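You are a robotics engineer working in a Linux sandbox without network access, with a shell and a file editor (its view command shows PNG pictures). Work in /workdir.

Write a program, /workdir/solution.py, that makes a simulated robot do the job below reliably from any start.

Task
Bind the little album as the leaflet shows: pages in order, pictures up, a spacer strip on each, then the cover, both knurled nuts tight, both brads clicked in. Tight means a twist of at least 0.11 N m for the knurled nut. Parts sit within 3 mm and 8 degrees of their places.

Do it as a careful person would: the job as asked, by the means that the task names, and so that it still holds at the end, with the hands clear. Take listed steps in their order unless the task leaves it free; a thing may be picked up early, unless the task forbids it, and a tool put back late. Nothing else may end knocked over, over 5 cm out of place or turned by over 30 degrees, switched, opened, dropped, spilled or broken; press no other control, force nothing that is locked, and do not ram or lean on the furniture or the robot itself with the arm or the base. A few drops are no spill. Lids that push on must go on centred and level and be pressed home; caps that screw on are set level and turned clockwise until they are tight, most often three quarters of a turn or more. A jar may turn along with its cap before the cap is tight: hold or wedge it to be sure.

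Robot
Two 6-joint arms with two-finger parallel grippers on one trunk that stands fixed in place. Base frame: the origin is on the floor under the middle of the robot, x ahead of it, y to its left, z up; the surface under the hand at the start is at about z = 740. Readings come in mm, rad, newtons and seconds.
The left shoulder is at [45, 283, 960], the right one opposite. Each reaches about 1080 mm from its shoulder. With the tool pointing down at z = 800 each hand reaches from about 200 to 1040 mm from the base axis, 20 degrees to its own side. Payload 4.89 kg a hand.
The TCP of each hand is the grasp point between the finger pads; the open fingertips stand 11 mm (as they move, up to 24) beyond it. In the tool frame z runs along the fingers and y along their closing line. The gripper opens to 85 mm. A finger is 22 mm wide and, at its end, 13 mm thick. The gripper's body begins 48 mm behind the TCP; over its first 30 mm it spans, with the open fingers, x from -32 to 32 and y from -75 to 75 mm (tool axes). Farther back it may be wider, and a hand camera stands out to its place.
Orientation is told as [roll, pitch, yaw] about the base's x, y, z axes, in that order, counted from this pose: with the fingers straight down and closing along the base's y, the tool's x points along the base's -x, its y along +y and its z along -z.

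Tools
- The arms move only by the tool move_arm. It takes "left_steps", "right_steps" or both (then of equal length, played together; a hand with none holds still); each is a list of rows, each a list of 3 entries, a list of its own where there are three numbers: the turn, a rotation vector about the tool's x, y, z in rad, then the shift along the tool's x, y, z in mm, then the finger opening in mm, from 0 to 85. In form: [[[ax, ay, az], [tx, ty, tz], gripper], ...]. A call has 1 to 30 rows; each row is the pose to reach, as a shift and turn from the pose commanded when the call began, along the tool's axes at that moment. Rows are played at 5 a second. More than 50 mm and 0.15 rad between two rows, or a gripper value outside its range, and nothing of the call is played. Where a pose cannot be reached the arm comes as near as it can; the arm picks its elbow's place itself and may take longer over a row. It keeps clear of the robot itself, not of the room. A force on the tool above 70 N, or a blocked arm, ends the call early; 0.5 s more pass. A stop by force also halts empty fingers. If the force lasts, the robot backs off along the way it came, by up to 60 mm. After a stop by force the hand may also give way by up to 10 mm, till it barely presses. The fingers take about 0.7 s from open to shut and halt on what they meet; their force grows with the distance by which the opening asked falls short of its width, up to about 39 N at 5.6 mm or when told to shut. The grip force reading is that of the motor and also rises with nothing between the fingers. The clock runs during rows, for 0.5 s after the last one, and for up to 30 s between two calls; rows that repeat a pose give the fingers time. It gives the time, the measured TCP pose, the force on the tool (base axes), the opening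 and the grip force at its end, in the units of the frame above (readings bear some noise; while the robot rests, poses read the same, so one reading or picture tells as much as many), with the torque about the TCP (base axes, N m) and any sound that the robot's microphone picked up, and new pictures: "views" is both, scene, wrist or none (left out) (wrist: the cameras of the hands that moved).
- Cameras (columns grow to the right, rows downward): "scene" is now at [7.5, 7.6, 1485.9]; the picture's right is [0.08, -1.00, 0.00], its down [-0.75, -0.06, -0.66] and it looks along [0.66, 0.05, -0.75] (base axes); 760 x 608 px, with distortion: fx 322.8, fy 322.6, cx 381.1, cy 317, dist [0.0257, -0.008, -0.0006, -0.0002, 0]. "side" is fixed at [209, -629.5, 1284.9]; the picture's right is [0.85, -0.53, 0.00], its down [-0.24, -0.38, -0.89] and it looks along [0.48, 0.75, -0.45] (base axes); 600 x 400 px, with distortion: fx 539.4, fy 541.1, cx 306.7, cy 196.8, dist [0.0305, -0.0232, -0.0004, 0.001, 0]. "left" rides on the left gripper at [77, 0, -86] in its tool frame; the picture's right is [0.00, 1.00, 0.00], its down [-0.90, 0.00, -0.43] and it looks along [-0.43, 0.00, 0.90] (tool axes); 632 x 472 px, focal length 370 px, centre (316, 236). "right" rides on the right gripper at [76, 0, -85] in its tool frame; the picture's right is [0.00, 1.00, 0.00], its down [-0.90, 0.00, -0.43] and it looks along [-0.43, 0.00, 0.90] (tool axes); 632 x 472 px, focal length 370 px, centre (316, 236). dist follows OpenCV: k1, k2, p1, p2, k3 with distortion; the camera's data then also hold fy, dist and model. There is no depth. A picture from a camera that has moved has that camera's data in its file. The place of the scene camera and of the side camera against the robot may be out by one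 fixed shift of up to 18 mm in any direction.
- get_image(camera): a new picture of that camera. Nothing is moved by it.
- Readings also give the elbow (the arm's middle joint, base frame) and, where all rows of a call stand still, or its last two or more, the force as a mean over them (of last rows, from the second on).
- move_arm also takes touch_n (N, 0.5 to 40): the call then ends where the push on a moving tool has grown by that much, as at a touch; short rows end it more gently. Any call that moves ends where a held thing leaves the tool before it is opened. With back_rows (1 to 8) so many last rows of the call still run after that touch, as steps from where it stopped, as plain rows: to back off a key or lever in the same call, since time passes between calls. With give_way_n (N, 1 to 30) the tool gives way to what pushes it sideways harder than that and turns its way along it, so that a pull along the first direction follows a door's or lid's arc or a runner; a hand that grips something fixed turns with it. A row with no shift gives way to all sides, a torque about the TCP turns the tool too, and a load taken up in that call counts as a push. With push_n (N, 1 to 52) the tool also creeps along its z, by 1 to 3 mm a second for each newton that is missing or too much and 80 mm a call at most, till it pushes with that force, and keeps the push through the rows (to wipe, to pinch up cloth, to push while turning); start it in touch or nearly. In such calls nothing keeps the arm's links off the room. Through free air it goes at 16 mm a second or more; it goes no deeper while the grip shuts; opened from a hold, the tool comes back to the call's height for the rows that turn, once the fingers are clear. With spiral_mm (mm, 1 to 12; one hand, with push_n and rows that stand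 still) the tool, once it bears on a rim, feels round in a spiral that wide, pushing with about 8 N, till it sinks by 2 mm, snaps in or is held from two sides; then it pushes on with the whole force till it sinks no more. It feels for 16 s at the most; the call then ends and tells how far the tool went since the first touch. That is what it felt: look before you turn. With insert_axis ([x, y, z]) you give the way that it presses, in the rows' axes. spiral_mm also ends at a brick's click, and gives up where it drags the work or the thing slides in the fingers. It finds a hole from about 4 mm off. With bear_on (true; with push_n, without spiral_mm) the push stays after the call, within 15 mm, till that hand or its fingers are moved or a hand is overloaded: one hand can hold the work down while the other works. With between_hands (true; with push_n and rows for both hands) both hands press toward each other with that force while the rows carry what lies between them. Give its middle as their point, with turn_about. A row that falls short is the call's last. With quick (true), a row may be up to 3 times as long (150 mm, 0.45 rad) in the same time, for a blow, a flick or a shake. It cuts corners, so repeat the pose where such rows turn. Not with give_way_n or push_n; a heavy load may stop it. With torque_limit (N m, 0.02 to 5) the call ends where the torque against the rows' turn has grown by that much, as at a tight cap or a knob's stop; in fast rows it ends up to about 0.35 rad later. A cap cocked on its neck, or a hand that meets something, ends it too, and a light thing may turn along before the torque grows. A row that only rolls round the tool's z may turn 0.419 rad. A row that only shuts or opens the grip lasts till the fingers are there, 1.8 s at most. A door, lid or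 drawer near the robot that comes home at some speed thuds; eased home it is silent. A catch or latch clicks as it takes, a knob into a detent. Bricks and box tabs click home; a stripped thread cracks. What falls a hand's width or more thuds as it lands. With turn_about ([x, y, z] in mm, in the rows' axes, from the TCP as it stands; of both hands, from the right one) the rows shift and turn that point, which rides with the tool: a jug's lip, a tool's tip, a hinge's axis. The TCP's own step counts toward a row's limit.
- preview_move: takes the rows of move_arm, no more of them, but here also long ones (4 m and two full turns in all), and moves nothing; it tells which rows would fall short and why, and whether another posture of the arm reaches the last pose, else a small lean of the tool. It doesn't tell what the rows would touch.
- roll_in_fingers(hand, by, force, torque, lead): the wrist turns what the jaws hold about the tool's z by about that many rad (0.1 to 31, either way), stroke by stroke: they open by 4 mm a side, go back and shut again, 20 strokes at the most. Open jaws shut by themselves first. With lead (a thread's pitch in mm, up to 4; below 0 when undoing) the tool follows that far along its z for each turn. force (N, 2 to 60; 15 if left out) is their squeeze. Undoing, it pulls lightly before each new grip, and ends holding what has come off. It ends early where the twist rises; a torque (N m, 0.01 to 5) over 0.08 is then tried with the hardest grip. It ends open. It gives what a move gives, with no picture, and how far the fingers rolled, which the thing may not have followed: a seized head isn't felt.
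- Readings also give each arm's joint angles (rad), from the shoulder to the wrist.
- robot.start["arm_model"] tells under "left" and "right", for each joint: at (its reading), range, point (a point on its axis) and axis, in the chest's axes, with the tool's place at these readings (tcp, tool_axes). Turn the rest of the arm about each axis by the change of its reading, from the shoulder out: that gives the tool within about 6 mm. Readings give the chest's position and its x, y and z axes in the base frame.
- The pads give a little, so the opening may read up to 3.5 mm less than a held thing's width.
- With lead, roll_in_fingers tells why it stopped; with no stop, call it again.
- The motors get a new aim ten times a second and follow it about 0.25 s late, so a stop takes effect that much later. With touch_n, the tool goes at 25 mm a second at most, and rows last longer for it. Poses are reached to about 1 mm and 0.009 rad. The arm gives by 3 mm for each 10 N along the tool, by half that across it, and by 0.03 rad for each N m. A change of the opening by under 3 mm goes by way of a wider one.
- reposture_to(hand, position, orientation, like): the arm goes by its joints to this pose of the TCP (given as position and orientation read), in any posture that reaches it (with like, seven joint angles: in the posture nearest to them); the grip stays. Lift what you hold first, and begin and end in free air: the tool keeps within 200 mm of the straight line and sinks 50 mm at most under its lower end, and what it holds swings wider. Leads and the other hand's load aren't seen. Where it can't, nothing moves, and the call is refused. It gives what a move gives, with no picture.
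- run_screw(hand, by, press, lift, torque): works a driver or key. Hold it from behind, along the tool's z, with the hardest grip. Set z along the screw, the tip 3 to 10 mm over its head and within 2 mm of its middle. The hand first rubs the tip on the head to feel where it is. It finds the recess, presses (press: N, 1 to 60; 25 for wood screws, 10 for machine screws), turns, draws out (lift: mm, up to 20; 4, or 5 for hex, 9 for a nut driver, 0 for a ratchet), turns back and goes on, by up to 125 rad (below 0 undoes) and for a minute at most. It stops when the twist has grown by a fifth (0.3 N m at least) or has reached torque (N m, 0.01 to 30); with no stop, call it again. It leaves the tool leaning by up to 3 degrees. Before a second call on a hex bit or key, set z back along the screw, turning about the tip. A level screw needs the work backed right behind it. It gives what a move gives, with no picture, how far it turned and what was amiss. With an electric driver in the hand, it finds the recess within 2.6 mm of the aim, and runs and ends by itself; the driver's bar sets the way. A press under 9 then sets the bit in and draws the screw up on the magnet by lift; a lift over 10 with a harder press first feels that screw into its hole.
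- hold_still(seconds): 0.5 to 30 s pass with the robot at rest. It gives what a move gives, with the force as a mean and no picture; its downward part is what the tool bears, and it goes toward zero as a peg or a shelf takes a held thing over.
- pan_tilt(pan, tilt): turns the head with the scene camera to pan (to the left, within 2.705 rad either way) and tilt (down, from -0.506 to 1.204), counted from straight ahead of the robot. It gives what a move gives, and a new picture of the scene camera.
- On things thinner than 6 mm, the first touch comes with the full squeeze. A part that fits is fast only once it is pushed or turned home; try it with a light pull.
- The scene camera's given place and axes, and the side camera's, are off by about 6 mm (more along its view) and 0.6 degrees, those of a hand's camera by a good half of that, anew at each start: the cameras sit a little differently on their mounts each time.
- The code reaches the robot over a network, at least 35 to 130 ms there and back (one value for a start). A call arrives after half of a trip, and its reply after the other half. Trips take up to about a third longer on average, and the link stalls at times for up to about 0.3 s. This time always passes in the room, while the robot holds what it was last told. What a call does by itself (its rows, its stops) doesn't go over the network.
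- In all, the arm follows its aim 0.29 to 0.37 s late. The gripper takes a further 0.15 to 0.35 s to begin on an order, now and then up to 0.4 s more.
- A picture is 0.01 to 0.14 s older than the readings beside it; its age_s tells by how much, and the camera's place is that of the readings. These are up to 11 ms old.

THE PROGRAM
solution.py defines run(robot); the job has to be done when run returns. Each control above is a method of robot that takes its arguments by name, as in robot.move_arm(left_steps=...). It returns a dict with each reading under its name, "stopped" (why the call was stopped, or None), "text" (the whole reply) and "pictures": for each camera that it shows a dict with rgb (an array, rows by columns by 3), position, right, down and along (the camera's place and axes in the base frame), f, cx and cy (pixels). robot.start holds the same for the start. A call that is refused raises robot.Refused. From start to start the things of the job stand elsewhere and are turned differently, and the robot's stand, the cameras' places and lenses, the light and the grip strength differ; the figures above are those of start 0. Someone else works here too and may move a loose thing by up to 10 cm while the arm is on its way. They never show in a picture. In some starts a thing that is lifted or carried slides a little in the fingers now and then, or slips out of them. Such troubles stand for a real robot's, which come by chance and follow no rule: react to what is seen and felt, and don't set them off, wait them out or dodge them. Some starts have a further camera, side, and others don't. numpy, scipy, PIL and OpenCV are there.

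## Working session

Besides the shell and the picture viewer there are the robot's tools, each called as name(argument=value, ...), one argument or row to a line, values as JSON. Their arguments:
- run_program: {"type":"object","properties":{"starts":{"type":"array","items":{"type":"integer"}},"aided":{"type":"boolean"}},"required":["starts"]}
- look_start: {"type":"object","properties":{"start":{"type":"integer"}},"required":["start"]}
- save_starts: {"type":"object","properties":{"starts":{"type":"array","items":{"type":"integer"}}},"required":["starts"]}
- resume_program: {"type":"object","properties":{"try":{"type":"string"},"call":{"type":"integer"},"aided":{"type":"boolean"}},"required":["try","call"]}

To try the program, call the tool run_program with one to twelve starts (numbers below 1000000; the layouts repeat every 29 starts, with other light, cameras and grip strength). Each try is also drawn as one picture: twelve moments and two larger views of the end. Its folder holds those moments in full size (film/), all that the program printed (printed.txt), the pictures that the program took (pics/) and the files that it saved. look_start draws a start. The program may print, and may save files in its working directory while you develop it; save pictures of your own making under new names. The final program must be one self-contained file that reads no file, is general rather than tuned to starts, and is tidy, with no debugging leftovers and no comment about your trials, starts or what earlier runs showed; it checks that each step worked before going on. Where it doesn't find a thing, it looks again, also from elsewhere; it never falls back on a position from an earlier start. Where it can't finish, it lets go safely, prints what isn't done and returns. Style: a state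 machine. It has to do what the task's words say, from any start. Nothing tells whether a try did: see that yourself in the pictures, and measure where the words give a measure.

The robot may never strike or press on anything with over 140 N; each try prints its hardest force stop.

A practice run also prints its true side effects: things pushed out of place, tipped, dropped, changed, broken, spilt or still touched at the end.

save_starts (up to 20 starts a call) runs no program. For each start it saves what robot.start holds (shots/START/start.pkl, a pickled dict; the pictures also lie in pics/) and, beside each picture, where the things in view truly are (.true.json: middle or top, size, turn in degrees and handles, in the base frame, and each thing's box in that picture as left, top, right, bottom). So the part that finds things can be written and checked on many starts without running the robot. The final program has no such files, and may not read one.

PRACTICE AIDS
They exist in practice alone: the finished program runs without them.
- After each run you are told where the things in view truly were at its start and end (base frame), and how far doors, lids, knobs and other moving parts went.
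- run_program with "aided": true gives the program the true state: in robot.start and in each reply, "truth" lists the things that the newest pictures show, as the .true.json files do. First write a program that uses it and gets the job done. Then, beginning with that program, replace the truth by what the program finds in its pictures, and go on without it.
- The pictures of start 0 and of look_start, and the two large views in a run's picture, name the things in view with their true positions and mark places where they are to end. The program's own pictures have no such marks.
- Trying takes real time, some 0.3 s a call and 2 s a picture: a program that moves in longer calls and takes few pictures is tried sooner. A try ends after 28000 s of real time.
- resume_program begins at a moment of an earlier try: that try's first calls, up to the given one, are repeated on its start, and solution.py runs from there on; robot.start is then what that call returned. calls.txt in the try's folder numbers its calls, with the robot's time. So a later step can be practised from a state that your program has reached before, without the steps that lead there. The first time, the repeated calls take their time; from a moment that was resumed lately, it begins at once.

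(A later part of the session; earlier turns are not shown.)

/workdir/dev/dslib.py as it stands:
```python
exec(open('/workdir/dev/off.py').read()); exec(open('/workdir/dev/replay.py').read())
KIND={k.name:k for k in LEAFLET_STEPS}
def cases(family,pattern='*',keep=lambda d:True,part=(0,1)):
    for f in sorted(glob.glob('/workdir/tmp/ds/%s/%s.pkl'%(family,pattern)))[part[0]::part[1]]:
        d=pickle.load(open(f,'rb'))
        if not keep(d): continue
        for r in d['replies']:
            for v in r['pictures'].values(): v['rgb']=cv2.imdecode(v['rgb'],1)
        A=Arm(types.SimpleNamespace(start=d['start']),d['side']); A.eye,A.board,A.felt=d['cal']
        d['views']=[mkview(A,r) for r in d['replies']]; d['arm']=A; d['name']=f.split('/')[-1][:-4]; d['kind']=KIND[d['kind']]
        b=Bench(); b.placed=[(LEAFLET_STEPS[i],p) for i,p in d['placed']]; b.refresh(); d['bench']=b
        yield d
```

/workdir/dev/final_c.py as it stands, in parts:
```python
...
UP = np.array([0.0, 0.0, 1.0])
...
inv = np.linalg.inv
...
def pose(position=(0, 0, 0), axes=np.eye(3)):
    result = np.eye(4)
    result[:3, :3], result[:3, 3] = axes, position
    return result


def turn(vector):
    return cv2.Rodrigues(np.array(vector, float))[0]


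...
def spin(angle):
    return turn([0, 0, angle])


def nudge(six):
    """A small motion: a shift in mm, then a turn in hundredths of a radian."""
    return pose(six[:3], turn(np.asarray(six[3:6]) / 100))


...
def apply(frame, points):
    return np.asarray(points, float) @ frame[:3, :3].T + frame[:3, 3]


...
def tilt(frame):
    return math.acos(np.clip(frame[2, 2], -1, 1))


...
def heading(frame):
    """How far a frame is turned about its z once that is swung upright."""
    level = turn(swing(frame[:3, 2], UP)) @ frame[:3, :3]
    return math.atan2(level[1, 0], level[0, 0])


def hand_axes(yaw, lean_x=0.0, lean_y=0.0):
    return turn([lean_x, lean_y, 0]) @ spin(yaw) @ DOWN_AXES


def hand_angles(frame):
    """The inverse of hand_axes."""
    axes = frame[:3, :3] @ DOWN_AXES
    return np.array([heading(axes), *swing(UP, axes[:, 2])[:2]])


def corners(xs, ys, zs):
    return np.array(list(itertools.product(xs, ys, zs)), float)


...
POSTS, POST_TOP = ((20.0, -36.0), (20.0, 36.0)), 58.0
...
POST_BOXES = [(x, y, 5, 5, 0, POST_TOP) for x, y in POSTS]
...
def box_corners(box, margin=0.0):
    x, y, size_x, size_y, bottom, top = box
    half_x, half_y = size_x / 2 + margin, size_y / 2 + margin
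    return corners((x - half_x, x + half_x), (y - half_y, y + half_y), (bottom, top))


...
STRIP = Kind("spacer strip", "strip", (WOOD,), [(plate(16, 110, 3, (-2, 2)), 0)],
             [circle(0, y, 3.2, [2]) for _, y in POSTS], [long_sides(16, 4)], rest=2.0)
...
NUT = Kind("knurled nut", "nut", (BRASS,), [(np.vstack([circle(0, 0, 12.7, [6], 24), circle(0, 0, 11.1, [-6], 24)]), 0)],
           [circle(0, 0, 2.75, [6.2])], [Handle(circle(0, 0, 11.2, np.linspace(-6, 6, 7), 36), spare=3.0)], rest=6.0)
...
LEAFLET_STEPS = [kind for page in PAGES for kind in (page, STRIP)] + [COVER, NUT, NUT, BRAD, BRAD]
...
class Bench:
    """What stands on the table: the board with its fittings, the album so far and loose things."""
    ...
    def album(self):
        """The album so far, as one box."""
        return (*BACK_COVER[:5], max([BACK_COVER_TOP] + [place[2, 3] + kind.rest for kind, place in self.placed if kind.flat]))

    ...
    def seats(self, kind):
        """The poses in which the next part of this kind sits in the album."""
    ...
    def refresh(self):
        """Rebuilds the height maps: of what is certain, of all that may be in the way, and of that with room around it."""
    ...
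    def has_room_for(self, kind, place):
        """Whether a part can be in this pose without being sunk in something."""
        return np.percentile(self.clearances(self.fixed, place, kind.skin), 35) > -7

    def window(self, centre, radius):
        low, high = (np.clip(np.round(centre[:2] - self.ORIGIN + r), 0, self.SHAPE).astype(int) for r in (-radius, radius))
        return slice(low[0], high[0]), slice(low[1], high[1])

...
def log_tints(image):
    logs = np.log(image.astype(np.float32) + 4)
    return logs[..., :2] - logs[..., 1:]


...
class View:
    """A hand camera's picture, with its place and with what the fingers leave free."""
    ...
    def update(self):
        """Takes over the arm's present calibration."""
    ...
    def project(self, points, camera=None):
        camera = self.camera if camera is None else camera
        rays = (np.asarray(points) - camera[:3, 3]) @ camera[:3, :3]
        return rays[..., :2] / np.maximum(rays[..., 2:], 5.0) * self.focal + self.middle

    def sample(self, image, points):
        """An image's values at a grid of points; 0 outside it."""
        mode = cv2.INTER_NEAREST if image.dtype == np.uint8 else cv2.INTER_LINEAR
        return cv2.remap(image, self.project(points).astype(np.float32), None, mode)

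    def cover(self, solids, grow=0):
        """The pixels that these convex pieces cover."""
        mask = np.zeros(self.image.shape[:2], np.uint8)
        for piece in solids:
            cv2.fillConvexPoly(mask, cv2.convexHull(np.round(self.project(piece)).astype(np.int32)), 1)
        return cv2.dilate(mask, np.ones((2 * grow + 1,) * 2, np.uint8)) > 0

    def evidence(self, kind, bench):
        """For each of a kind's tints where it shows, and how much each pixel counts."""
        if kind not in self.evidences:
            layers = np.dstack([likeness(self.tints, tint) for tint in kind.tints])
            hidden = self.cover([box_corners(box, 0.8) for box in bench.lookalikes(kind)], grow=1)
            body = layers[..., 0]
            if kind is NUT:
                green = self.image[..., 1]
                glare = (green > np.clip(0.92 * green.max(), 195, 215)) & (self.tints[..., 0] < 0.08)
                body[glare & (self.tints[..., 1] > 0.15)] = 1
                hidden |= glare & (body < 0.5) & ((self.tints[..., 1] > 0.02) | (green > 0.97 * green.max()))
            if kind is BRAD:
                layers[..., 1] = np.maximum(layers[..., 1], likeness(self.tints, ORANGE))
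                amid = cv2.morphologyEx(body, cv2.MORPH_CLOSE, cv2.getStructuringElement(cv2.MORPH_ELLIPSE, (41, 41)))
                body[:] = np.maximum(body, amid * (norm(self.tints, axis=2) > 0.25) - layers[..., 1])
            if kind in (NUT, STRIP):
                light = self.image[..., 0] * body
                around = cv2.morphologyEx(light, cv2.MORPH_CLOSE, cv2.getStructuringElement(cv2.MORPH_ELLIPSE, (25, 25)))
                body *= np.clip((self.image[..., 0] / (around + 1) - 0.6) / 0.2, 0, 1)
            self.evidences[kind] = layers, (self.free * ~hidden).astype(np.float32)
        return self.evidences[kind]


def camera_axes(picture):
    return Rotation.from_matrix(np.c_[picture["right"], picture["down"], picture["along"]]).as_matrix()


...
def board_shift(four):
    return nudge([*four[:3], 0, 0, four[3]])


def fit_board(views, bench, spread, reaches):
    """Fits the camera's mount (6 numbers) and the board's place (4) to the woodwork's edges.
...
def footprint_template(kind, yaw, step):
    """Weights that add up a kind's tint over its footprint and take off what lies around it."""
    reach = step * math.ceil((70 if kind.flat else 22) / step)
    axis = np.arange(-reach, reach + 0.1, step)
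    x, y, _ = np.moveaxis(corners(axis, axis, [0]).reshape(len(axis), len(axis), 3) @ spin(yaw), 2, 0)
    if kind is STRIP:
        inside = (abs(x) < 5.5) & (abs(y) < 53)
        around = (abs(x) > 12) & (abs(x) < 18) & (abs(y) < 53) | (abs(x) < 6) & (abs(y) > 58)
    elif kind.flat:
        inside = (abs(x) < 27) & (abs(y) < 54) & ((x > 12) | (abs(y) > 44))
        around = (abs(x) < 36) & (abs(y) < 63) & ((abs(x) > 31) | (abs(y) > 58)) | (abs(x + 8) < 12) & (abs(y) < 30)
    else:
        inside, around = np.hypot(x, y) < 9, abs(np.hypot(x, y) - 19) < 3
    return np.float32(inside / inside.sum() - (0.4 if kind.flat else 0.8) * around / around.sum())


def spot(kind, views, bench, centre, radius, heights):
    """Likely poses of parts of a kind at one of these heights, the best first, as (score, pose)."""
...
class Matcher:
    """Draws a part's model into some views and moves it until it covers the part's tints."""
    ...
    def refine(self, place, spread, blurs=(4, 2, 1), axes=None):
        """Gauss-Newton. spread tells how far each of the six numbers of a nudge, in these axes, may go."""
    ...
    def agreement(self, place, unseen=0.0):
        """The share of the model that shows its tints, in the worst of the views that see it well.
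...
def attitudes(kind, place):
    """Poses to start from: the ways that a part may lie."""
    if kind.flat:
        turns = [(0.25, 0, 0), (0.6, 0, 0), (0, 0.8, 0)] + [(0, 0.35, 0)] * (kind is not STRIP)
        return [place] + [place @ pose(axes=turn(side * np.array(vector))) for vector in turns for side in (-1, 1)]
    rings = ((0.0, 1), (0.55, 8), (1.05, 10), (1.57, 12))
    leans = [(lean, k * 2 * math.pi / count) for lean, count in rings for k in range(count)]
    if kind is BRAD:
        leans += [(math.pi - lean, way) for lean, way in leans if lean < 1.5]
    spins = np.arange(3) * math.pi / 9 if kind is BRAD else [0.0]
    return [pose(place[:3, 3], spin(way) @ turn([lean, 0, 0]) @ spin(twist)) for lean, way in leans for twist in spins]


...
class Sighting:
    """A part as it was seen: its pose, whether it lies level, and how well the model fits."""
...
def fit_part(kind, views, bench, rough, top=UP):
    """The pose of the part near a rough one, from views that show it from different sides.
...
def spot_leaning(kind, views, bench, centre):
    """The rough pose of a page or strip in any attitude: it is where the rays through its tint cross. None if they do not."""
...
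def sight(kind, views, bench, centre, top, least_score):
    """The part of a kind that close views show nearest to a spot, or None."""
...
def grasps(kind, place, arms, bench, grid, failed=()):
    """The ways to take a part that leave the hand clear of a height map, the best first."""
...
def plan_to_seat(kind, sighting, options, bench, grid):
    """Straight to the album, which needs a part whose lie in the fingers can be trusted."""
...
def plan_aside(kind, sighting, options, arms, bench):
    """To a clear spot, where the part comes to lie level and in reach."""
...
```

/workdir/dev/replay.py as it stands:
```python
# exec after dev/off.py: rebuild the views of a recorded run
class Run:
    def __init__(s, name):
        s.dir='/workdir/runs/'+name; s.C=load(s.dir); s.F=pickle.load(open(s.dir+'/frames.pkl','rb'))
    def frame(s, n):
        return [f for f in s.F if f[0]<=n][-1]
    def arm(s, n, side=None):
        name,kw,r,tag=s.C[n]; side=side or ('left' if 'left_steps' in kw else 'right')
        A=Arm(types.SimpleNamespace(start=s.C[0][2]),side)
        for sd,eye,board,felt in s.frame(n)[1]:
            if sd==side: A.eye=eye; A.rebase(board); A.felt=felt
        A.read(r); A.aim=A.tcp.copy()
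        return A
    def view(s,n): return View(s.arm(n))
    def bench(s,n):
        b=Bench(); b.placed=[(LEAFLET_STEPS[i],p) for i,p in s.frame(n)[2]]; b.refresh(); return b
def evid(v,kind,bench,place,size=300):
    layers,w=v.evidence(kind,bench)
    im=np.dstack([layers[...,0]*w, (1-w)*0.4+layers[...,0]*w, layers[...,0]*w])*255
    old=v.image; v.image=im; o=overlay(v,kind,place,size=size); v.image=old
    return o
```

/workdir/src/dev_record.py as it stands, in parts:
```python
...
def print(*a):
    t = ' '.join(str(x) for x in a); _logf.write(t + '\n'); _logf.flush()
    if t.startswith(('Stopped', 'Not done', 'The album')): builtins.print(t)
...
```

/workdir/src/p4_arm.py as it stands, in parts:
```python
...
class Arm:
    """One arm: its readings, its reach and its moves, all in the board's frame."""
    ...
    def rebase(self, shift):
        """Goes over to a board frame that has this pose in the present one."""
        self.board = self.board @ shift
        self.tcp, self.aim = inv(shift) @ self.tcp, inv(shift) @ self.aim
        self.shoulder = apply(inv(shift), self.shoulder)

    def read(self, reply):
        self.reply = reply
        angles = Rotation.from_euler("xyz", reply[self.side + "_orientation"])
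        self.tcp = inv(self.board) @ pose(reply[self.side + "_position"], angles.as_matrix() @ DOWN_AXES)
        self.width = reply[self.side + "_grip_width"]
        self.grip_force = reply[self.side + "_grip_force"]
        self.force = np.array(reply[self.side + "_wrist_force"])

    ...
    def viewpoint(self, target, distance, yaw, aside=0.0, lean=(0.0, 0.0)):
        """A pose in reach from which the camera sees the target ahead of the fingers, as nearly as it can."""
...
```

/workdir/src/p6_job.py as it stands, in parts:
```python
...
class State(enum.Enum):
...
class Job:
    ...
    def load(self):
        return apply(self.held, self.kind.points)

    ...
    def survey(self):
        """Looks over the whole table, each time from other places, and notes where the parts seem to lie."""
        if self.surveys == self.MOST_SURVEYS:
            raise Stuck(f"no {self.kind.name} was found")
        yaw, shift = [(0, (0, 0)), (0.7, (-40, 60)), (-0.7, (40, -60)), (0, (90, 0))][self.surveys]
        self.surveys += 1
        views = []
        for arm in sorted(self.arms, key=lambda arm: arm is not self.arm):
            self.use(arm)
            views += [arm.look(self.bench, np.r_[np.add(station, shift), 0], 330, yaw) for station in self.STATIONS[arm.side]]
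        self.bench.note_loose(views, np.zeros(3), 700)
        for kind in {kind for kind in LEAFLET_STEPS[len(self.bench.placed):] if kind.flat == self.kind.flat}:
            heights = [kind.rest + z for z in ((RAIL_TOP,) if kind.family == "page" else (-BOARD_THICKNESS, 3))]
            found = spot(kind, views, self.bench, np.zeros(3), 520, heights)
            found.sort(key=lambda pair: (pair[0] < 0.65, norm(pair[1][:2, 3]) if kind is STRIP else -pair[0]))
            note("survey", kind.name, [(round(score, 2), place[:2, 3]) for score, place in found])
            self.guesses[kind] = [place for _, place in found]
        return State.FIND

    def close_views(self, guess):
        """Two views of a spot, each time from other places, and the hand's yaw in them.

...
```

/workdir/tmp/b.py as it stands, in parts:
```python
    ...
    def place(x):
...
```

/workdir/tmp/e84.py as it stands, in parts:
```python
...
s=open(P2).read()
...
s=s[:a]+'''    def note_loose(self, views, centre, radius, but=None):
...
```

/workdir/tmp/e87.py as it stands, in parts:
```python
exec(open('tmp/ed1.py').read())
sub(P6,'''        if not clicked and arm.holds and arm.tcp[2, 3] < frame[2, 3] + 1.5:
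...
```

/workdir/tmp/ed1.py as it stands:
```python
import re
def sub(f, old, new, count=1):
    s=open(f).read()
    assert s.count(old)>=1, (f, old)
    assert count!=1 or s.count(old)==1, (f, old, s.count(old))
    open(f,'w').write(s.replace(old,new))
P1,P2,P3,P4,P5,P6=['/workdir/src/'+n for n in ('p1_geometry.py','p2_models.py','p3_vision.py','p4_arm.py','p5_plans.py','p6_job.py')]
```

View /workdir/tmp/m.png

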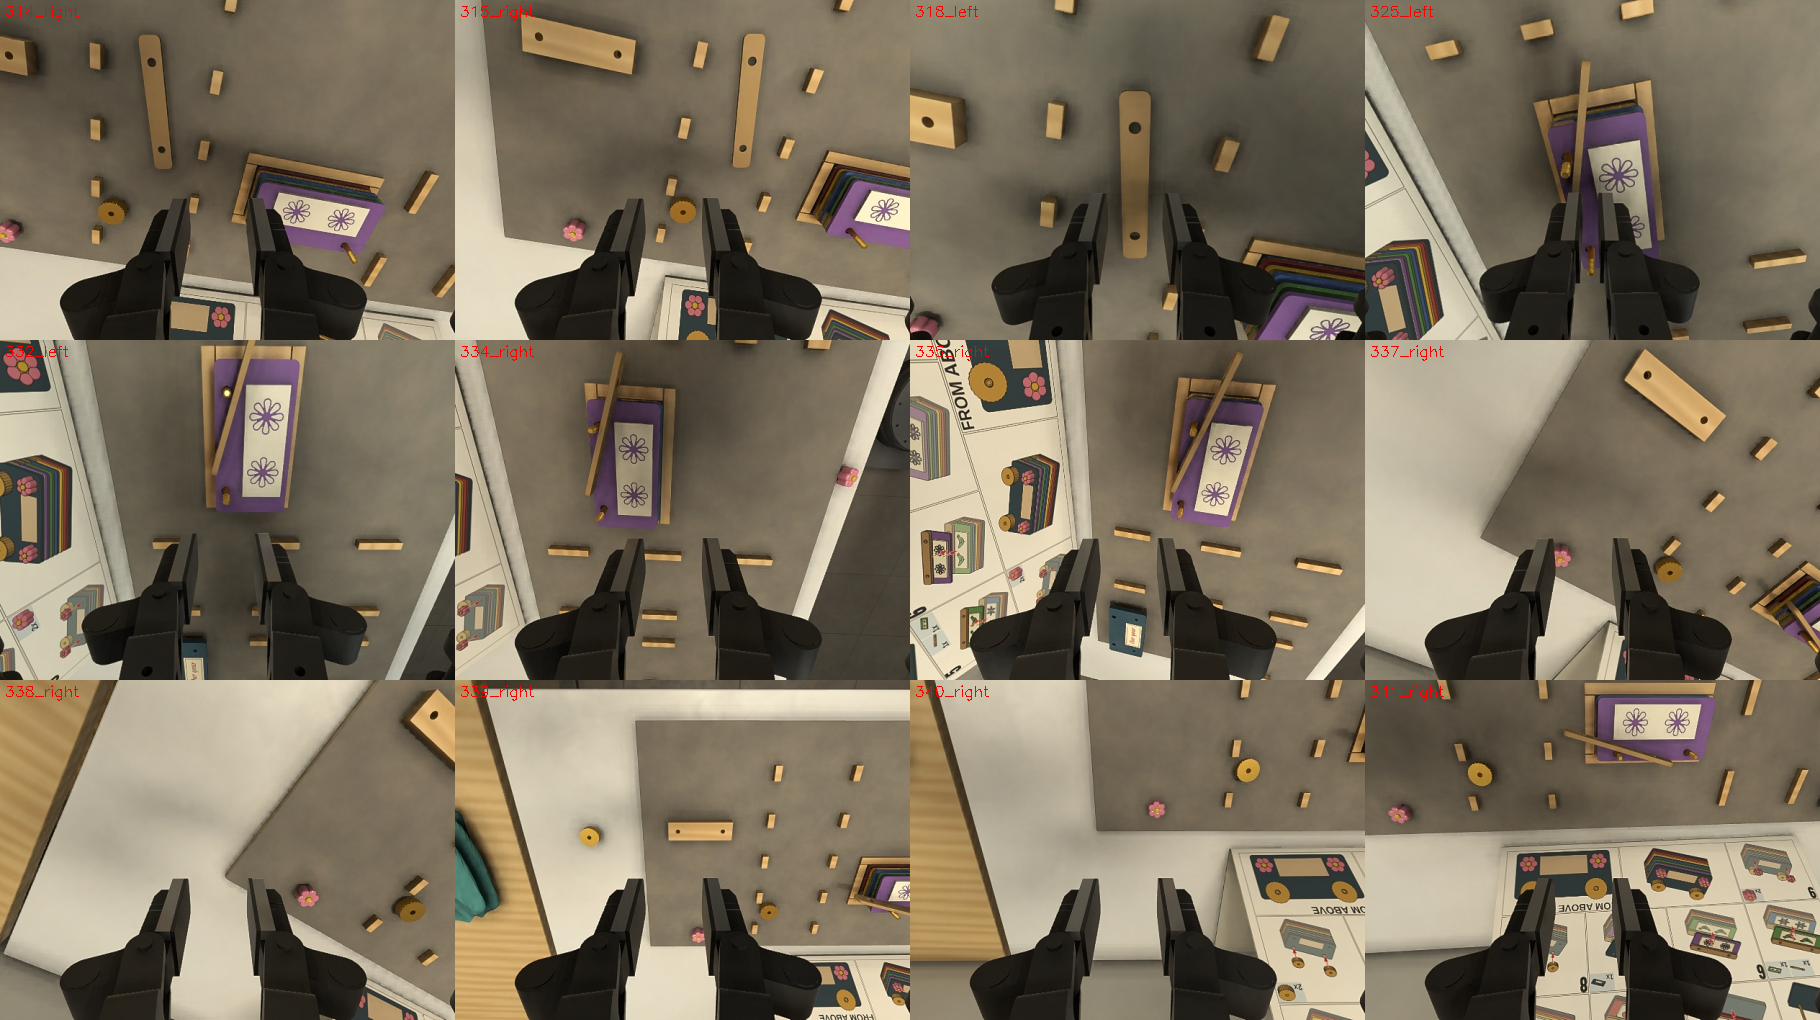

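```bash
cd /workdir && cat > tmp/un.py <<'EOF'
"""harness for unaided runs"""
import glob,json,sys,types,time,numpy as np,cv2
src=''.join(open(f).read()+'\n' for f in sorted(glob.glob('/workdir/src/p[1-9]*.py')))
G={'note':lambda *a:None,'__name__':'sol'}; m=types.ModuleType('sol'); m.__dict__.update(G); sys.modules['sol']=m; exec(compile(src,'src','exec'),m.__dict__); globals().update(m.__dict__)
np.set_printoptions(suppress=True,precision=2,linewidth=160)
class FA:
    def __init__(s,side,board):
        s.side=side; s.board=board.copy(); s.width=28.; s.felt=np.zeros(2,np.float32)
        s.stated_eye=pose([76.5,0,-85.5],Rotation.from_matrix(np.c_[[0,1,0],[-.903,0,-.43],[-.43,0,.903]]).as_matrix()); s.eye=s.stated_eye.copy()
    def view(s,f,width=28.):
        p=json.load(open(f[:-3]+'json')); p['rgb']=cv2.imread(f)[...,::-1].copy()
        hand=pose(p['position'],camera_axes(p))@inv(s.stated_eye)
        s.reply={'pictures':{s.side:p},s.side+'_position':hand[:3,3]}; s.width=width
        return View(s)
class Run:
    def __init__(s,d,x,y,placed):
        s.d=d+'/pics/'; s.bench=Bench(); s.arms={}
        for side in ('right','left'):
            a=s.arms[side]=FA(side,pose([x,y,749.])); fs=sorted(glob.glob(s.d+'*_%s.png'%side))[1:7]
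            views=[a.view(f) for f in fs]
            felt=corners(np.arange(-170,90,4),np.arange(-300,80,4),[0])[:,None]
            iv=views[0].sample(np.uint8(views[0].free),felt)>0
            a.felt=np.median(views[0].sample(log_tints(views[0].image),felt)[iv],axis=0)
            for reaches in ((14,10,6,3),(6,3,2),(3,2)):
                for v in views: v.update()
                n,c,sh=fit_board(views,s.bench,np.array([5,5,5,.6,.6,.6,10,10,1,3]),reaches)
                a.eye=a.eye@nudge(n[:6]); a.board=a.board@board_shift(n[6:])
        for k in LEAFLET_STEPS[:placed]: s.bench.placed.append((k,s.bench.seats(k)[0]))
        s.bench.refresh()
    def view(s,n,width=28.):
        f=glob.glob(s.d+'%03d_*.png'%n)[0]; return s.arms[f.split('_')[-1][:-4]].view(f,width)
def desc(g):
    if g is None: return None
    p=g.place; return '%s yaw %.2f x-axis z %.2f y-axis z %.2f level %s agr %.2f'%(p[:3,3],heading(p),p[2,0],p[2,1],g.level,g.agreement)
EOF
cat > tmp/t51.py <<'EOF'
exec(open('tmp/un.py').read())
R=Run('runs/039_start138',833,55,9); b=R.bench
views=[R.view(334),R.view(335)]
c=np.array([20,0,39.])
t=time.time(); print(desc(sight(STRIP,views,b,c,UP,0.55)),time.time()-t)
r=spot_leaning(STRIP,views,b,c); print(None if r is None else desc(Sighting(r,0,0)))
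true=pose([14,-34,44.6],spin(np.radians(74-90))@turn([0,np.pi/2,0]))
M=Matcher(STRIP,views,b,true); p=M.refine(true,[10,10,10,30,60,20]); print(desc(Sighting(p,0,M.agreement(p))), b.has_room_for(STRIP,p))
print(desc(fit_part(STRIP,views,b,true)))
ims=[]
for v in views:
    l,w=v.evidence(STRIP,b); im=v.image.astype(np.uint8)[...,::-1].copy()
    for pc,_ in STRIP.solids: cv2.polylines(im,[cv2.convexHull(np.round(v.project(apply(p,pc))).astype(np.int32))],True,(0,0,255))
    ims.append(np.vstack([im[:300,120:520],np.dstack([w*100,l[...,0]*255,l[...,0]*w*255]).astype(np.uint8)[:300,120:520]]))
cv2.imwrite('tmp/m.png',cv2.resize(np.hstack(ims),None,fx=1.5,fy=1.5))
EOF
python tmp/t51.py; cat dev/par.sh; cat tmp/t33.py | head -50
```

```text
None 1.8413841724395752
None
[ 14.13 -34.31  44.96] yaw -0.29 x-axis z -1.00 y-axis z -0.01 level 0 agr 0.86 True
[ 14.16 -34.17  44.81] yaw -0.28 x-axis z 1.00 y-axis z -0.01 level False agr 0.87
export OMP_NUM_THREADS=1 OPENBLAS_NUM_THREADS=1; s=$1; f=$2; shift 2
python $s $f 0 2 "$@" > tmp/o0 2>&1 & python $s $f 1 2 "$@" > tmp/o1 2>&1; wait; sort tmp/o0 tmp/o1
# sight() on recorded cases: python tmp/t33.py family part parts [pattern] [all]
exec(open('dev/dslib.py').read())
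pat=sys.argv[4] if len(sys.argv)>4 else '*'; ALL=len(sys.argv)>5
for d in cases(sys.argv[1],pat,part=(int(sys.argv[2]),int(sys.argv[3]))):
    t0=time.time(); k=d['kind']
    s=sight(k,d['views'],d['bench'],d['centre'],UP,0.55)
    off=norm((d['true']-d['centre'])[:2]) if d['true'] is not None else 999
    if s is None:
        if off<110: print(d['name'],k.name,'NONE true',d['true'],d['tilt'],'off %.0f'%off,flush=True)
        continue
    err=apply(s.place,[0,0,-2*(k is BRAD)])-(d['true'] if d['true'] is not None else 0); tl=math.degrees(tilt(s.place))
    dt=abs(tl-(d['tilt'] or 0)); 
    if k is STRIP: dt=min(dt,abs(180-tl-(d['tilt'] or 0)))
    ok=s.agreement>(0.7 if s.level else 0.62)
    if ALL or not ok and off<110 or ok and (norm(err[:2])>1.8 or abs(err[2])>3 or dt>12):
        print(d['name'],k.name,'ok' if ok else 'REJ','true',d['true'],d['tilt'],'off %.0f'%off,'seen tilt %.0f'%tl,int(s.level),'err',err,'agr %.2f'%s.agreement,'%.1fs'%(time.time()-t0),flush=True)
```

View /workdir/tmp/m.png

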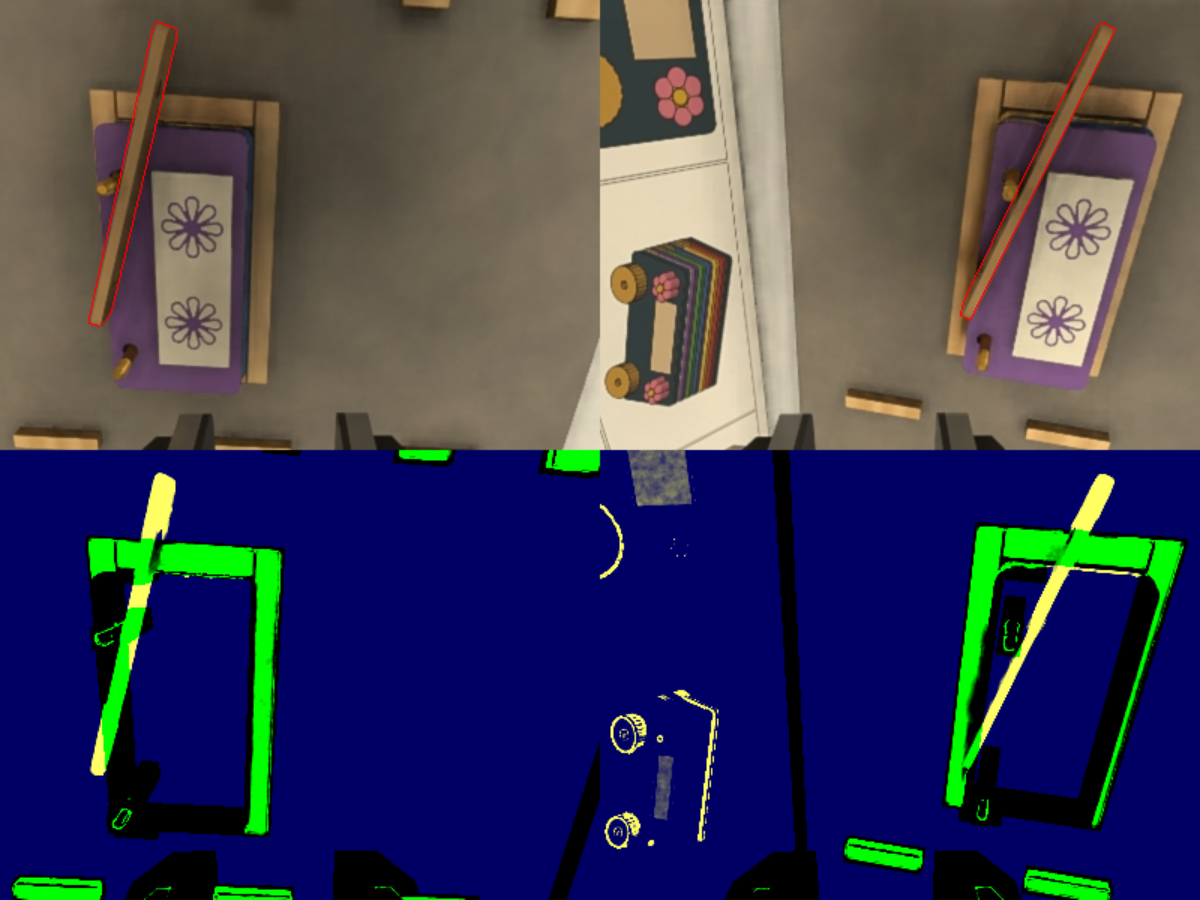

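```bash
cd /workdir && time (sh dev/par.sh tmp/t33.py strip '0[23]*' > tmp/base_strip.txt); wc -l tmp/base_strip.txt; cut -c1-190 tmp/base_strip.txt | head -40; cat dev/dslib.py | head -40
```

```text
Still running in the background as job /tmp/bash_jobs.1000/e4eda0c29b32 (pid 9461).
```

```bash
cd /workdir; wc -l tmp/o0 tmp/o1; tail -n2 tmp/o0 | cut -c1-150; cat dev/dslib.py | head -40; ls dev/ds* | head; ls dev/ds 2>/dev/null | wc -l
```

```text
  21 tmp/o0
  18 tmp/o1
  39 total
028_start69_0251 spacer strip ok true [ 11.08 -92.08  18.7 ] 18 off 10 seen tilt 19 0 err [ -4.46 -20.06  -6.13] agr 0.89 2.9s
028_start73_0255 spacer strip ok true [ -19.44 -393.02   -2.2 ] 6 off 20 seen tilt 20 0 err [-0.12 -0.26  0.82] agr 0.93 1.9s
exec(open('/workdir/dev/off.py').read()); exec(open('/workdir/dev/replay.py').read())
KIND={k.name:k for k in LEAFLET_STEPS}
def cases(family,pattern='*',keep=lambda d:True,part=(0,1)):
    for f in sorted(glob.glob('/workdir/tmp/ds/%s/%s.pkl'%(family,pattern)))[part[0]::part[1]]:
        d=pickle.load(open(f,'rb'))
        if not keep(d): continue
        for r in d['replies']:
            for v in r['pictures'].values(): v['rgb']=cv2.imdecode(v['rgb'],1)
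        A=Arm(types.SimpleNamespace(start=d['start']),d['side']); A.eye,A.board,A.felt=d['cal']
        d['views']=[mkview(A,r) for r in d['replies']]; d['arm']=A; d['name']=f.split('/')[-1][:-4]; d['kind']=KIND[d['kind']]
        b=Bench(); b.placed=[(LEAFLET_STEPS[i],p) for i,p in d['placed']]; b.refresh(); d['bench']=b
        yield d
dev/dslib.py
0
```

```bash
cd /workdir && ls tmp/ds/strip/0[23]* | wc -l; ls tmp/ds/strip/0[23]* | grep -n "028_start73_0255" ; ls tmp/ds/strip | tail -1; python - <<'EOF'
exec(open('tmp/ed1.py').read())
sub(P3, '''            body = layers[..., 0]
            if kind is NUT:
                green''', '''            body = layers[..., 0]
            if kind is STRIP:
                hidden &= ~self.cover([box_corners(bench.album(), -2.5)[1::2]]) | self.cover(map(box_corners, POST_BOXES), grow=3)
            if kind is NUT:
                green''')
sub(P3, '''        inside = (abs(x) < 5.5) & (abs(y) < 53)
''', '''        inside = ((abs(x) < 2.5) + 0.4 * (abs(x) < 5.5)) * (abs(y) < 53)
''')
sub(P3, '''        turns = [(0.25, 0, 0), (0.6, 0, 0), (0, 0.8, 0)] + [(0, 0.35, 0)] * (kind is not STRIP)
''', '''        turns = [(0.25, 0, 0), (0.6, 0, 0), (0, 0.8, 0), (0, 1.5 if kind is STRIP else 0.35, 0)]
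''')
EOF
cat > tmp/t51.py <<'EOF'
exec(open('tmp/un.py').read())
R=Run('runs/039_start138',833,55,9); b=R.bench
print(box_corners(b.album(),-2.5)[1::2])
views=[R.view(334),R.view(335)]
c=np.array([20,0,39.])
print([(round(s,2),p[:3,3]) for s,p in spot(STRIP,views,b,c,170,2+np.arange(-9,59,9))])
t=time.time(); print(desc(sight(STRIP,views,b,c,UP,0.55)),time.time()-t)
for ns in ([339,340,341,342,344,345],[346,347,349,351,352,353],[354,355,356,357,359,360]):
    views=[R.view(n) for n in ns]
    for hs in ([-7,5],[-7,5,b.album()[5]+5]):
        print([(round(s,2),p[:3,3]) for s,p in spot(STRIP,views,b,np.zeros(3),520,hs)])
EOF
python tmp/t51.py
```

```text
652
493:tmp/ds/strip/028_start73_0255.pkl
031_start67_0226.pkl
[[-26.  -53.   36.7]
 [-26.   53.   36.7]
 [ 26.  -53.   36.7]
 [ 26.   53.   36.7]]
[(0.64, array([ 14., -34.,  47.]))]
[ 14.21 -34.14  44.75] yaw 2.84 x-axis z 1.00 y-axis z 0.01 level False agr 0.83 5.435282230377197
[(0.42, array([-240., -504.,    5.]))]
[(0.79, array([ 172. , -494. ,   41.7])), (0.79, array([-184. , -498. ,   41.7])), (0.76, array([ -56. , -494. ,   41.7])), (0.76, array([  70. , -494. ,   41.7])), (0.69, array([ 14. , -36. ,  41.7])), (0.43, array([-236. , -484. ,   41.7]))]
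[]
[(0.7, array([ 14. , -34. ,  41.7]))]
[(0.43, array([ 36., -32.,   5.]))]
[(0.82, array([ 16. , -32. ,  41.7])), (0.82, array([ 248. , -498. ,   41.7])), (0.79, array([-220. , -496. ,   41.7])), (0.79, array([  78. , -496. ,   41.7])), (0.76, array([ -32. , -496. ,   41.7])), (0.75, array([-134. , -496. ,   41.7])), (0.43, array([ 36., -32.,   5.]))]
```

```bash
cd /workdir && python - <<'EOF'
exec(open('tmp/ed1.py').read())
sub(P6, '''            self.guesses[kind] = [place for _, place in found]
        return State.FIND
''', '''            self.guesses[kind] = [place for _, place in found]
        on_album = spot(self.kind, views, self.bench, np.zeros(3), 100, [self.bench.album()[5] + self.kind.rest + 3])
        self.guesses[self.kind] += [place for _, place in on_album]
        return State.FIND
''')
EOF
head -30 tmp/t9.py | cut -c1-220; ls shots | tr '\n' ' '
```

```text
# planner on the true layouts
exec(open('/workdir/dev/off.py').read())
import json
KIND={k.name:k for k in LEAFLET_STEPS}
for s in [int(a) for a in sys.argv[1:]] or range(29):
    st=pickle.load(open(f'shots/{s}/start.pkl','rb')); T={}
    for f in glob.glob(f'shots/{s}/pics/*.true.json'):
        for t in json.load(open(f))['things']:
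            if t['name'] in KIND: T[t['name'],tuple(t['centre'])]=t
    B=np.array([t for t in T.values() if t['name']=='purple page'][0]['centre'])+[32,-152,-12.]
    arms=[Arm(types.SimpleNamespace(start=st),x) for x in('right','left')]
    for a in arms: a.rebase(pose(B))
    bench=Bench(); parts=[]
    for t in T.values():
        k=KIND[t['name']]; P=pose(np.array(t['centre'])-B,spin(math.radians(t['yaw']+90)))
        if t['tilt']<2: P[2,3]=bench.support(k,P)+k.rest
        parts.append([k,P,t['tilt']])
    out=[]; t0=time.time()
    for k in LEAFLET_STEPS:
        p=min([p for p in parts if p[0] is k],key=lambda p:norm(p[1][:2,3])); parts=[q for q in parts if q is not p]
        m=np.zeros(bench.SHAPE,np.uint8)
        for q in parts: cv2.fillConvexPoly(m,cv2.convexHull(np.round(apply(q[1],q[0].points)[:,1::-1]-bench.ORIGIN[::-1]).astype(np.int32)),1)
        bench.loose=cv2.dilate(m,np.ones((3,3)))>0; bench.refresh(); P=p[1]; txt=''
        if p[2]>=2: txt='~'; P[2,3]=bench.support(k,P)+k.rest
        if True:
          for it in range(4):
            for a in arms: a.aim=pose([-200,a.sign*440,220],hand_axes(0))
            a=arms[int(P[1,3]>70)]; a.aim=a.viewpoint(P[:3,3],210,0)
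            S=Sighting(P,p[2]<2 or it>0,1); R=None
            for grid in(bench.cautious,bench.fixed):
0 1 10 11 12 13 14 15 16 17 18 19 2 20 21 22 23 24 25 26 27 28 3 4 5 6 7 8 9 
```

```bash
cd /workdir && cat > tmp/t52.py <<'EOF'
exec(open('/workdir/dev/off.py').read())
import json
def setup(s,placed):
    st=pickle.load(open(f'shots/{s}/start.pkl','rb')); T=[]
    for f in glob.glob(f'shots/{s}/pics/*.true.json'): T+=json.load(open(f))['things']
    B=np.array([t for t in T if t['name']=='purple page'][0]['centre'])+[32,-152,-12.]
    arms=[Arm(types.SimpleNamespace(start=st),x) for x in('right','left')]
    for a in arms: a.rebase(pose(B))
    b=Bench()
    for k in LEAFLET_STEPS[:placed]: b.placed.append((k,b.seats(k)[0]))
    b.refresh(); return arms,b
def route(k,P,arms,b,level=False):
    for a in arms: a.aim=pose([-200,a.sign*440,220],hand_axes(0))
    a=arms[int(P[1,3]>70)]; a.aim=a.viewpoint(P[:3,3],210,0); S=Sighting(P,level,1)
    for grid in (b.cautious,b.fixed):
        o=grasps(k,P,arms,b,grid)
        R=plan_to_seat(k,S,o,b,grid) or plan_aside(k,S,o,arms,b)
        if R: return '%s %s w%.1f %s ang %s -> %s'%('seat' if R.to_seat else 'aside',R.grasp.arm.side,R.grasp.width,R.grasp.frame[:3,3],hand_angles(R.grasp.frame),R.goal[:3,3])
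        for pl in (plan_drag,plan_push):
            R=pl(k,P,arms,b,grid)
            if R: return pl.__name__
if __name__=='__main__':
    arms,b=setup(22,9)
    for P in (pose([14.2,-34.1,44.75],spin(-.3)@turn([0,np.pi/2,0])),pose([15,0,44.75],turn([0,np.pi/2,0])),pose([24.6,0,44.75],turn([0,np.pi/2,0])),pose([-32,0,12.7],turn([0,np.pi/2,0])),pose([41,0,8],turn([0,np.pi/2,0])),pose([32,5,12.7],turn([0,np.pi/2,0]))):
        print(P[:3,3],route(STRIP,P,arms,b))
EOF
python tmp/t52.py; cat /tmp/bash_jobs.1000/e4eda0c29b32/stdout | cut -c1-170 | head -60
```

```text
[ 14.2  -34.1   44.75] aside right w4.0 [  7.99 -54.16  64.9 ] ang [1.27 0.   0.  ] -> [-90. -20.   8.]
[15.    0.   44.75] aside left w4.0 [15.   0.  64.9] ang [-1.57  0.    0.  ] -> [-90.   0.   8.]
[24.6   0.   44.75] aside left w4.0 [24.6  0.  64.9] ang [-1.57  0.    0.  ] -> [-90.   0.   8.]
[-32.    0.   12.7] plan_drag
[41.  0.  8.] plan_drag
[32.   5.  12.7] None
40 tmp/base_strip.txt
021_start43_0103 spacer strip ok true [ 44.76 -18.01   3.9 ] 18 off 3 seen tilt 0 1 err [0.2  0.18 2.8 ] agr 0.90 3.1s
026_start68_0230 spacer strip ok true [ 11.34 -29.07  38.9 ] 51 off 29 seen tilt 52 0 err [ 1.22 25.21 -1.17] agr 0.91 2.7s
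026_start68_0243 spacer strip ok true [ 12.34 -29.07  38.9 ] 49 off 31 seen tilt 50 0 err [ 1.44 24.92 -0.55] agr 0.92 3.0s
026_start68_0249 spacer strip ok true [ 12.34 -29.07  38.9 ] 49 off 31 seen tilt 50 0 err [ 1.28 17.51  0.42] agr 0.91 3.1s
026_start68_0255 spacer strip ok true [ 12.34 -29.07  38.9 ] 49 off 31 seen tilt 50 0 err [ 1.77 25.1  -0.91] agr 0.92 3.1s
026_start68_0268 spacer strip ok true [ 12.34 -29.07  38.9 ] 49 off 31 seen tilt 50 0 err [ 0.95 24.79 -1.77] agr 0.93 2.3s
026_start68_0281 spacer strip ok true [ 11.34 -29.07  38.9 ] 49 off 31 seen tilt 50 0 err [ 1.52 18.88  0.65] agr 0.91 3.3s
026_start68_0293 spacer strip ok true [ 11.73 -28.47  38.9 ] 49 off 31 seen tilt 50 0 err [ 1.69 24.41 -1.1 ] agr 0.92 2.6s
026_start71_0266 spacer strip NONE true [  8.97 -81.07  26.  ] 26 off 82
026_start72_0331 spacer strip ok true [-41.72  38.9    4.8 ] 23 off 74 seen tilt 0 1 err [0.71 0.07 1.9 ] agr 0.95 5.6s
026_start72_0333 spacer strip ok true [-41.72  38.9    4.8 ] 23 off 2 seen tilt 0 1 err [-1.11  0.47  1.9 ] agr 0.95 2.4s
026_start78_0062 spacer strip ok true [-54.6  -27.36   3.9 ] 17 off 1 seen tilt 0 1 err [ 0.2  0.3 -1.9] agr 0.93 1.1s
027_start62_0069 spacer strip ok true [42.2 -9.7  4.9] 23 off 21 seen tilt 0 1 err [ 0.1  -0.49  1.8 ] agr 0.90 1.7s
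027_start62_0071 spacer strip ok true [42.2 -9.7  4.9] 23 off 8 seen tilt 2 0 err [ 0.74 -0.07 -1.48] agr 0.97 1.8s
027_start62_0142 spacer strip ok true [42.2 -9.7  4.9] 23 off 41 seen tilt 0 1 err [ 0.27 -0.47  1.8 ] agr 0.87 1.6s
027_start62_0144 spacer strip ok true [42.2 -9.7  4.9] 23 off 4 seen tilt 0 1 err [ 1.42 -0.69  1.8 ] agr 0.96 1.9s
027_start62_0153 spacer strip ok true [42.2 -9.7  4.9] 23 off 3 seen tilt 0 1 err [ 1.02 -0.65  1.8 ] agr 0.95 1.7s
027_start62_0159 spacer strip ok true [42.2 -9.7  4.9] 23 off 32 seen tilt 10 0 err [ 0.48  0.51 -1.4 ] agr 0.98 1.4s
027_start62_0161 spacer strip ok true [42.2 -9.7  4.9] 23 off 4 seen tilt 0 1 err [ 1.3  -0.62  1.8 ] agr 0.95 2.0s
027_start62_0170 spacer strip ok true [44.2  -9.68  4.9 ] 21 off 1 seen tilt 0 1 err [ 0.37 -0.83  1.8 ] agr 0.96 1.7s
027_start62_0176 spacer strip ok true [45.2  -9.67  3.9 ] 19 off 30 seen tilt 0 1 err [ 0.61 -0.2   2.8 ] agr 0.93 1.7s
027_start62_0178 spacer strip ok true [45.2  -9.67  3.9 ] 19 off 6 seen tilt 0 1 err [ 1.13 -0.75  2.8 ] agr 0.96 1.9s
027_start62_0185 spacer strip ok true [45.2  -9.67  3.9 ] 19 off 31 seen tilt 6 0 err [ 0.48  0.77 -0.59] agr 0.98 2.2s
027_start62_0187 spacer strip ok true [45.2  -9.67  3.9 ] 19 off 2 seen tilt 0 1 err [ 1.02 -0.56  2.8 ] agr 0.97 2.8s
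027_start62_0193 spacer strip ok true [46.2  -9.66  3.9 ] 18 off 31 seen tilt 0 1 err [-0.26  0.67 -1.9 ] agr 0.94 2.1s
027_start62_0195 spacer strip ok true [46.2  -9.66  3.9 ] 18 off 5 seen tilt 0 1 err [-0.26  0.31 -1.9 ] agr 0.93 2.4s
027_start62_0202 spacer strip ok true [46.2  -9.66  3.9 ] 18 off 30 seen tilt 0 1 err [ 0.15  0.78 -1.9 ] agr 0.97 2.3s
027_start62_0205 spacer strip ok true [46.2  -9.66  3.9 ] 18 off 2 seen tilt 0 1 err [ 0.4   0.02 -1.9 ] agr 0.97 1.8s
027_start62_0211 spacer strip ok true [47.2  -9.65  3.9 ] 17 off 30 seen tilt 0 1 err [-0.39  0.61 -1.9 ] agr 0.95 2.1s
027_start62_0213 spacer strip ok true [47.2  -9.65  3.9 ] 17 off 5 seen tilt 0 1 err [-0.11  0.06 -1.9 ] agr 0.89 2.0s
027_start63_0086 spacer strip ok true [-37.72  20.78   7.7 ] 18 off 44 seen tilt 31 0 err [-0.49 -0.57  2.31] agr 0.94 2.6s
027_start69_0261 spacer strip ok true [   7.95 -111.03    7.8 ] 33 off 71 seen tilt 26 0 err [ 4.54 11.69 -0.09] agr 0.94 6.5s
027_start80_0125 spacer strip ok true [ -62.87 -111.5     1.8 ] 0 off 97 seen tilt 12 0 err [ 1.6  -0.83  5.51] agr 0.96 5.0s
027_start86_0291 spacer strip ok true [  -5.34 -109.1     4.1 ] 177 off 109 seen tilt 30 0 err [ 8.59 16.57 -0.07] agr 0.86 5.1s
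028_start69_0221 spacer strip ok true [ -51.26 -393.01   -2.3 ] 7 off 9 seen tilt 22 0 err [-0.21  0.14 -0.21] agr 0.91 2.0s
028_start69_0249 spacer strip ok true [ 11.08 -92.08  18.7 ] 18 off 90 seen tilt 11 0 err [ 2.15 11.55  6.21] agr 1.00 4.1s
028_start69_0251 spacer strip ok true [ 11.08 -92.08  18.7 ] 18 off 10 seen tilt 19 0 err [ -4.46 -20.06  -6.13] agr 0.89 2.9s
028_start69_0328 spacer strip ok true [ 134.85 -300.22   -7.3 ] 0 off 6 seen tilt 27 0 err [0.01 0.49 2.32] agr 0.95 1.8s
028_start73_0255 spacer strip ok true [ -19.44 -393.02   -2.2 ] 6 off 20 seen tilt 20 0 err [-0.12 -0.26  0.82] agr 0.93 1.9s
030_start63_0186 spacer strip ok true [ -65.11 -351.39    1.7 ] 0 off 8 seen tilt 15 0 err [-0.03  0.41  0.97] agr 0.96 4.1s
exec(open('/workdir/dev/off.py').read()); exec(open('/workdir/dev/replay.py').read())
KIND={k.name:k for k in LEAFLET_STEPS}
def cases(family,pattern='*',keep=lambda d:True,part=(0,1)):
    for f in sorted(glob.glob('/workdir/tmp/ds/%s/%s.pkl'%(family,pattern)))[part[0]::part[1]]:
        d=pickle.load(open(f,'rb'))
        if not keep(d): continue
        for r in d['replies']:
            for v in r['pictures'].values(): v['rgb']=cv2.imdecode(v['rgb'],1)
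        A=Arm(types.SimpleNamespace(start=d['start']),d['side']); A.eye,A.board,A.felt=d['cal']
        d['views']=[mkview(A,r) for r in d['replies']]; d['arm']=A; d['name']=f.split('/')[-1][:-4]; d['kind']=KIND[d['kind']]
        b=Bench(); b.placed=[(LEAFLET_STEPS[i],p) for i,p in d['placed']]; b.refresh(); d['bench']=b
        yield d
```

```bash
cd /workdir && cat dev/off.py | head -8 | cut -c1-200; (sh dev/par.sh tmp/t33.py strip '0[23]*' > tmp/new_strip.txt 2>&1 &) ; sleep 570; wc -l tmp/o0 tmp/o1
```

```text
import sys,glob,time,pickle,types
sys.path.insert(0,'/workdir/dev')
from rec import *
exec(''.join(open(f).read() for f in sorted(glob.glob('/workdir/src/p[1-9]*.py'))))
np.set_printoptions(suppress=True,linewidth=200,precision=2)
def mkview(arm,r): arm.read(r); return View(arm)
def truths(C):
    known={}
  17 tmp/o0
  21 tmp/o1
  38 total
```

```bash
cd /workdir && while pgrep -f t33.py >/dev/null; do sleep 5; done; python - <<'EOF'
a={l.split()[0]:l for l in open('tmp/base_strip.txt')}; b={l.split()[0]:l for l in open('tmp/new_strip.txt')}
for k in sorted(set(a)|set(b)):
    if k not in a: print('NEW ',b[k][:170].strip())
    elif k not in b: print('GONE',a[k][:170].strip())
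    elif a[k].split()[3]!=b[k].split()[3]: print('CHG ',b[k][:170].strip())
import glob,pickle,collections
c=collections.Counter()
for f in glob.glob('tmp/ds/page/*.pkl'):
    d=pickle.load(open(f,'rb')); t=d['tilt']
    if t is not None and t>3: c[int(t//15)*15]+=1
print(sorted(c.items()))
EOF
```

```text
NEW  021_start43_0095 spacer strip ok true [ 41.76 -17.98   4.9 ] 23 off 4 seen tilt 0 1 err [0.15 0.49 1.8 ] agr 0.85 9.6s
NEW  026_start64_0355 spacer strip NONE true [ -3.61 -58.82  36.  ] 33 off 64
GONE 026_start68_0230 spacer strip ok true [ 11.34 -29.07  38.9 ] 51 off 29 seen tilt 52 0 err [ 1.22 25.21 -1.17] agr 0.91 2.7s
NEW  026_start68_0237 spacer strip ok true [ 12.34 -29.07  38.9 ] 50 off 30 seen tilt 52 0 err [ 0.78 16.42  0.06] agr 0.90 8.4s
GONE 026_start68_0243 spacer strip ok true [ 12.34 -29.07  38.9 ] 49 off 31 seen tilt 50 0 err [ 1.44 24.92 -0.55] agr 0.92 3.0s
NEW  026_start68_0262 spacer strip ok true [ 12.34 -29.07  38.9 ] 49 off 31 seen tilt 51 0 err [ 1.   16.06 -0.1 ] agr 0.91 8.7s
GONE 026_start68_0281 spacer strip ok true [ 11.34 -29.07  38.9 ] 49 off 31 seen tilt 50 0 err [ 1.52 18.88  0.65] agr 0.91 3.3s
NEW  026_start68_0287 spacer strip ok true [ 11.73 -28.47  38.9 ] 49 off 32 seen tilt 51 0 err [ 1.02 17.76 -0.32] agr 0.90 8.5s
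NEW  026_start68_0299 spacer strip ok true [ 11.72 -27.47  38.9 ] 50 off 30 seen tilt 52 0 err [ 1.53 16.51  0.17] agr 0.91 9.9s
CHG  026_start71_0266 spacer strip ok true [  8.97 -81.07  26.  ] 26 off 82 seen tilt 15 0 err [ 0.59 -2.4   3.19] agr 0.97 8.4s
NEW  028_start63_0074 spacer strip ok true [-5.92  0.57 14.7 ] 0 off 26 seen tilt 84 0 err [21.87 -3.62 47.49] agr 0.88 2.7s
GONE 028_start69_0251 spacer strip ok true [ 11.08 -92.08  18.7 ] 18 off 10 seen tilt 19 0 err [ -4.46 -20.06  -6.13] agr 0.89 2.9s
NEW  030_start76_0193 spacer strip ok true [ 188.49 -313.05   -7.  ] 0 off 9 seen tilt 43 0 err [-0.46  0.21  0.36] agr 0.92 2.2s
[(0, 29), (15, 32), (30, 11), (45, 1), (60, 4)]
```

```bash
cd /workdir && cat > tmp/t53.py <<'EOF'
exec(open('dev/dslib.py').read())
rows=[]
for pat in sys.argv[1:]:
  for d in cases('strip',pat):
    b=d['bench']; views=d['views']; c=d['centre']
    highest = min(b.fixed[b.window(c, 50)].max(), POST_TOP)
    f=spot(STRIP,views,b,c,170,2+np.arange(-9,max(highest,9)+1,9)); print(pat,c,[(round(s,2),p[:3,3],round(heading(p),2)) for s,p in f])
    s=sight(STRIP,views,b,c,UP,0.55); ims=[]
    r=spot_leaning(STRIP,views,b,c)
    if r is not None: g=fit_part(STRIP,views,b,r); print(' leaning',g.place[:3,3],tilt(g.place),g.agreement)
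    if f: g=fit_part(STRIP,views,b,f[0][1]); print(' best',g.place[:3,3],tilt(g.place),g.agreement)
    for v in views:
        l,w=v.evidence(STRIP,b); im=v.image.astype(np.uint8)[...,::-1].copy()
        if s:
            for pc,_ in STRIP.solids: cv2.polylines(im,[cv2.convexHull(np.round(v.project(apply(s.place,pc))).astype(np.int32))],True,(0,0,255))
        ims+= [im[:330,110:530],np.dstack([w*100,l[...,0]*255,l[...,0]*w*255]).astype(np.uint8)[:330,110:530]]
    rows.append(np.hstack(ims))
cv2.imwrite('tmp/m.png',np.vstack(rows))
EOF
python tmp/t53.py 028_start63_0074 026_start64_0355
```

```text
028_start63_0074 [20.21 -1.99 20.24] [(0.92, array([-6.,  0., 11.]), 0.0), (0.56, array([16., -6., 56.]), 3.04)]
 leaning [-5.41  1.25 14.4 ] 0.0 0.9246639013290405
 best [-5.51  1.29 14.4 ] 0.0 0.9258697628974915
026_start64_0355 [19.01  0.58  3.25] [(0.51, array([ -3., -59.,  47.]), 2.72)]
 leaning [ -3.93 -58.87  36.92] 0.6379598958642119 0.0
 best [ -3.68 -58.86  36.76] 0.6402076474380521 0.9618677496910095
```

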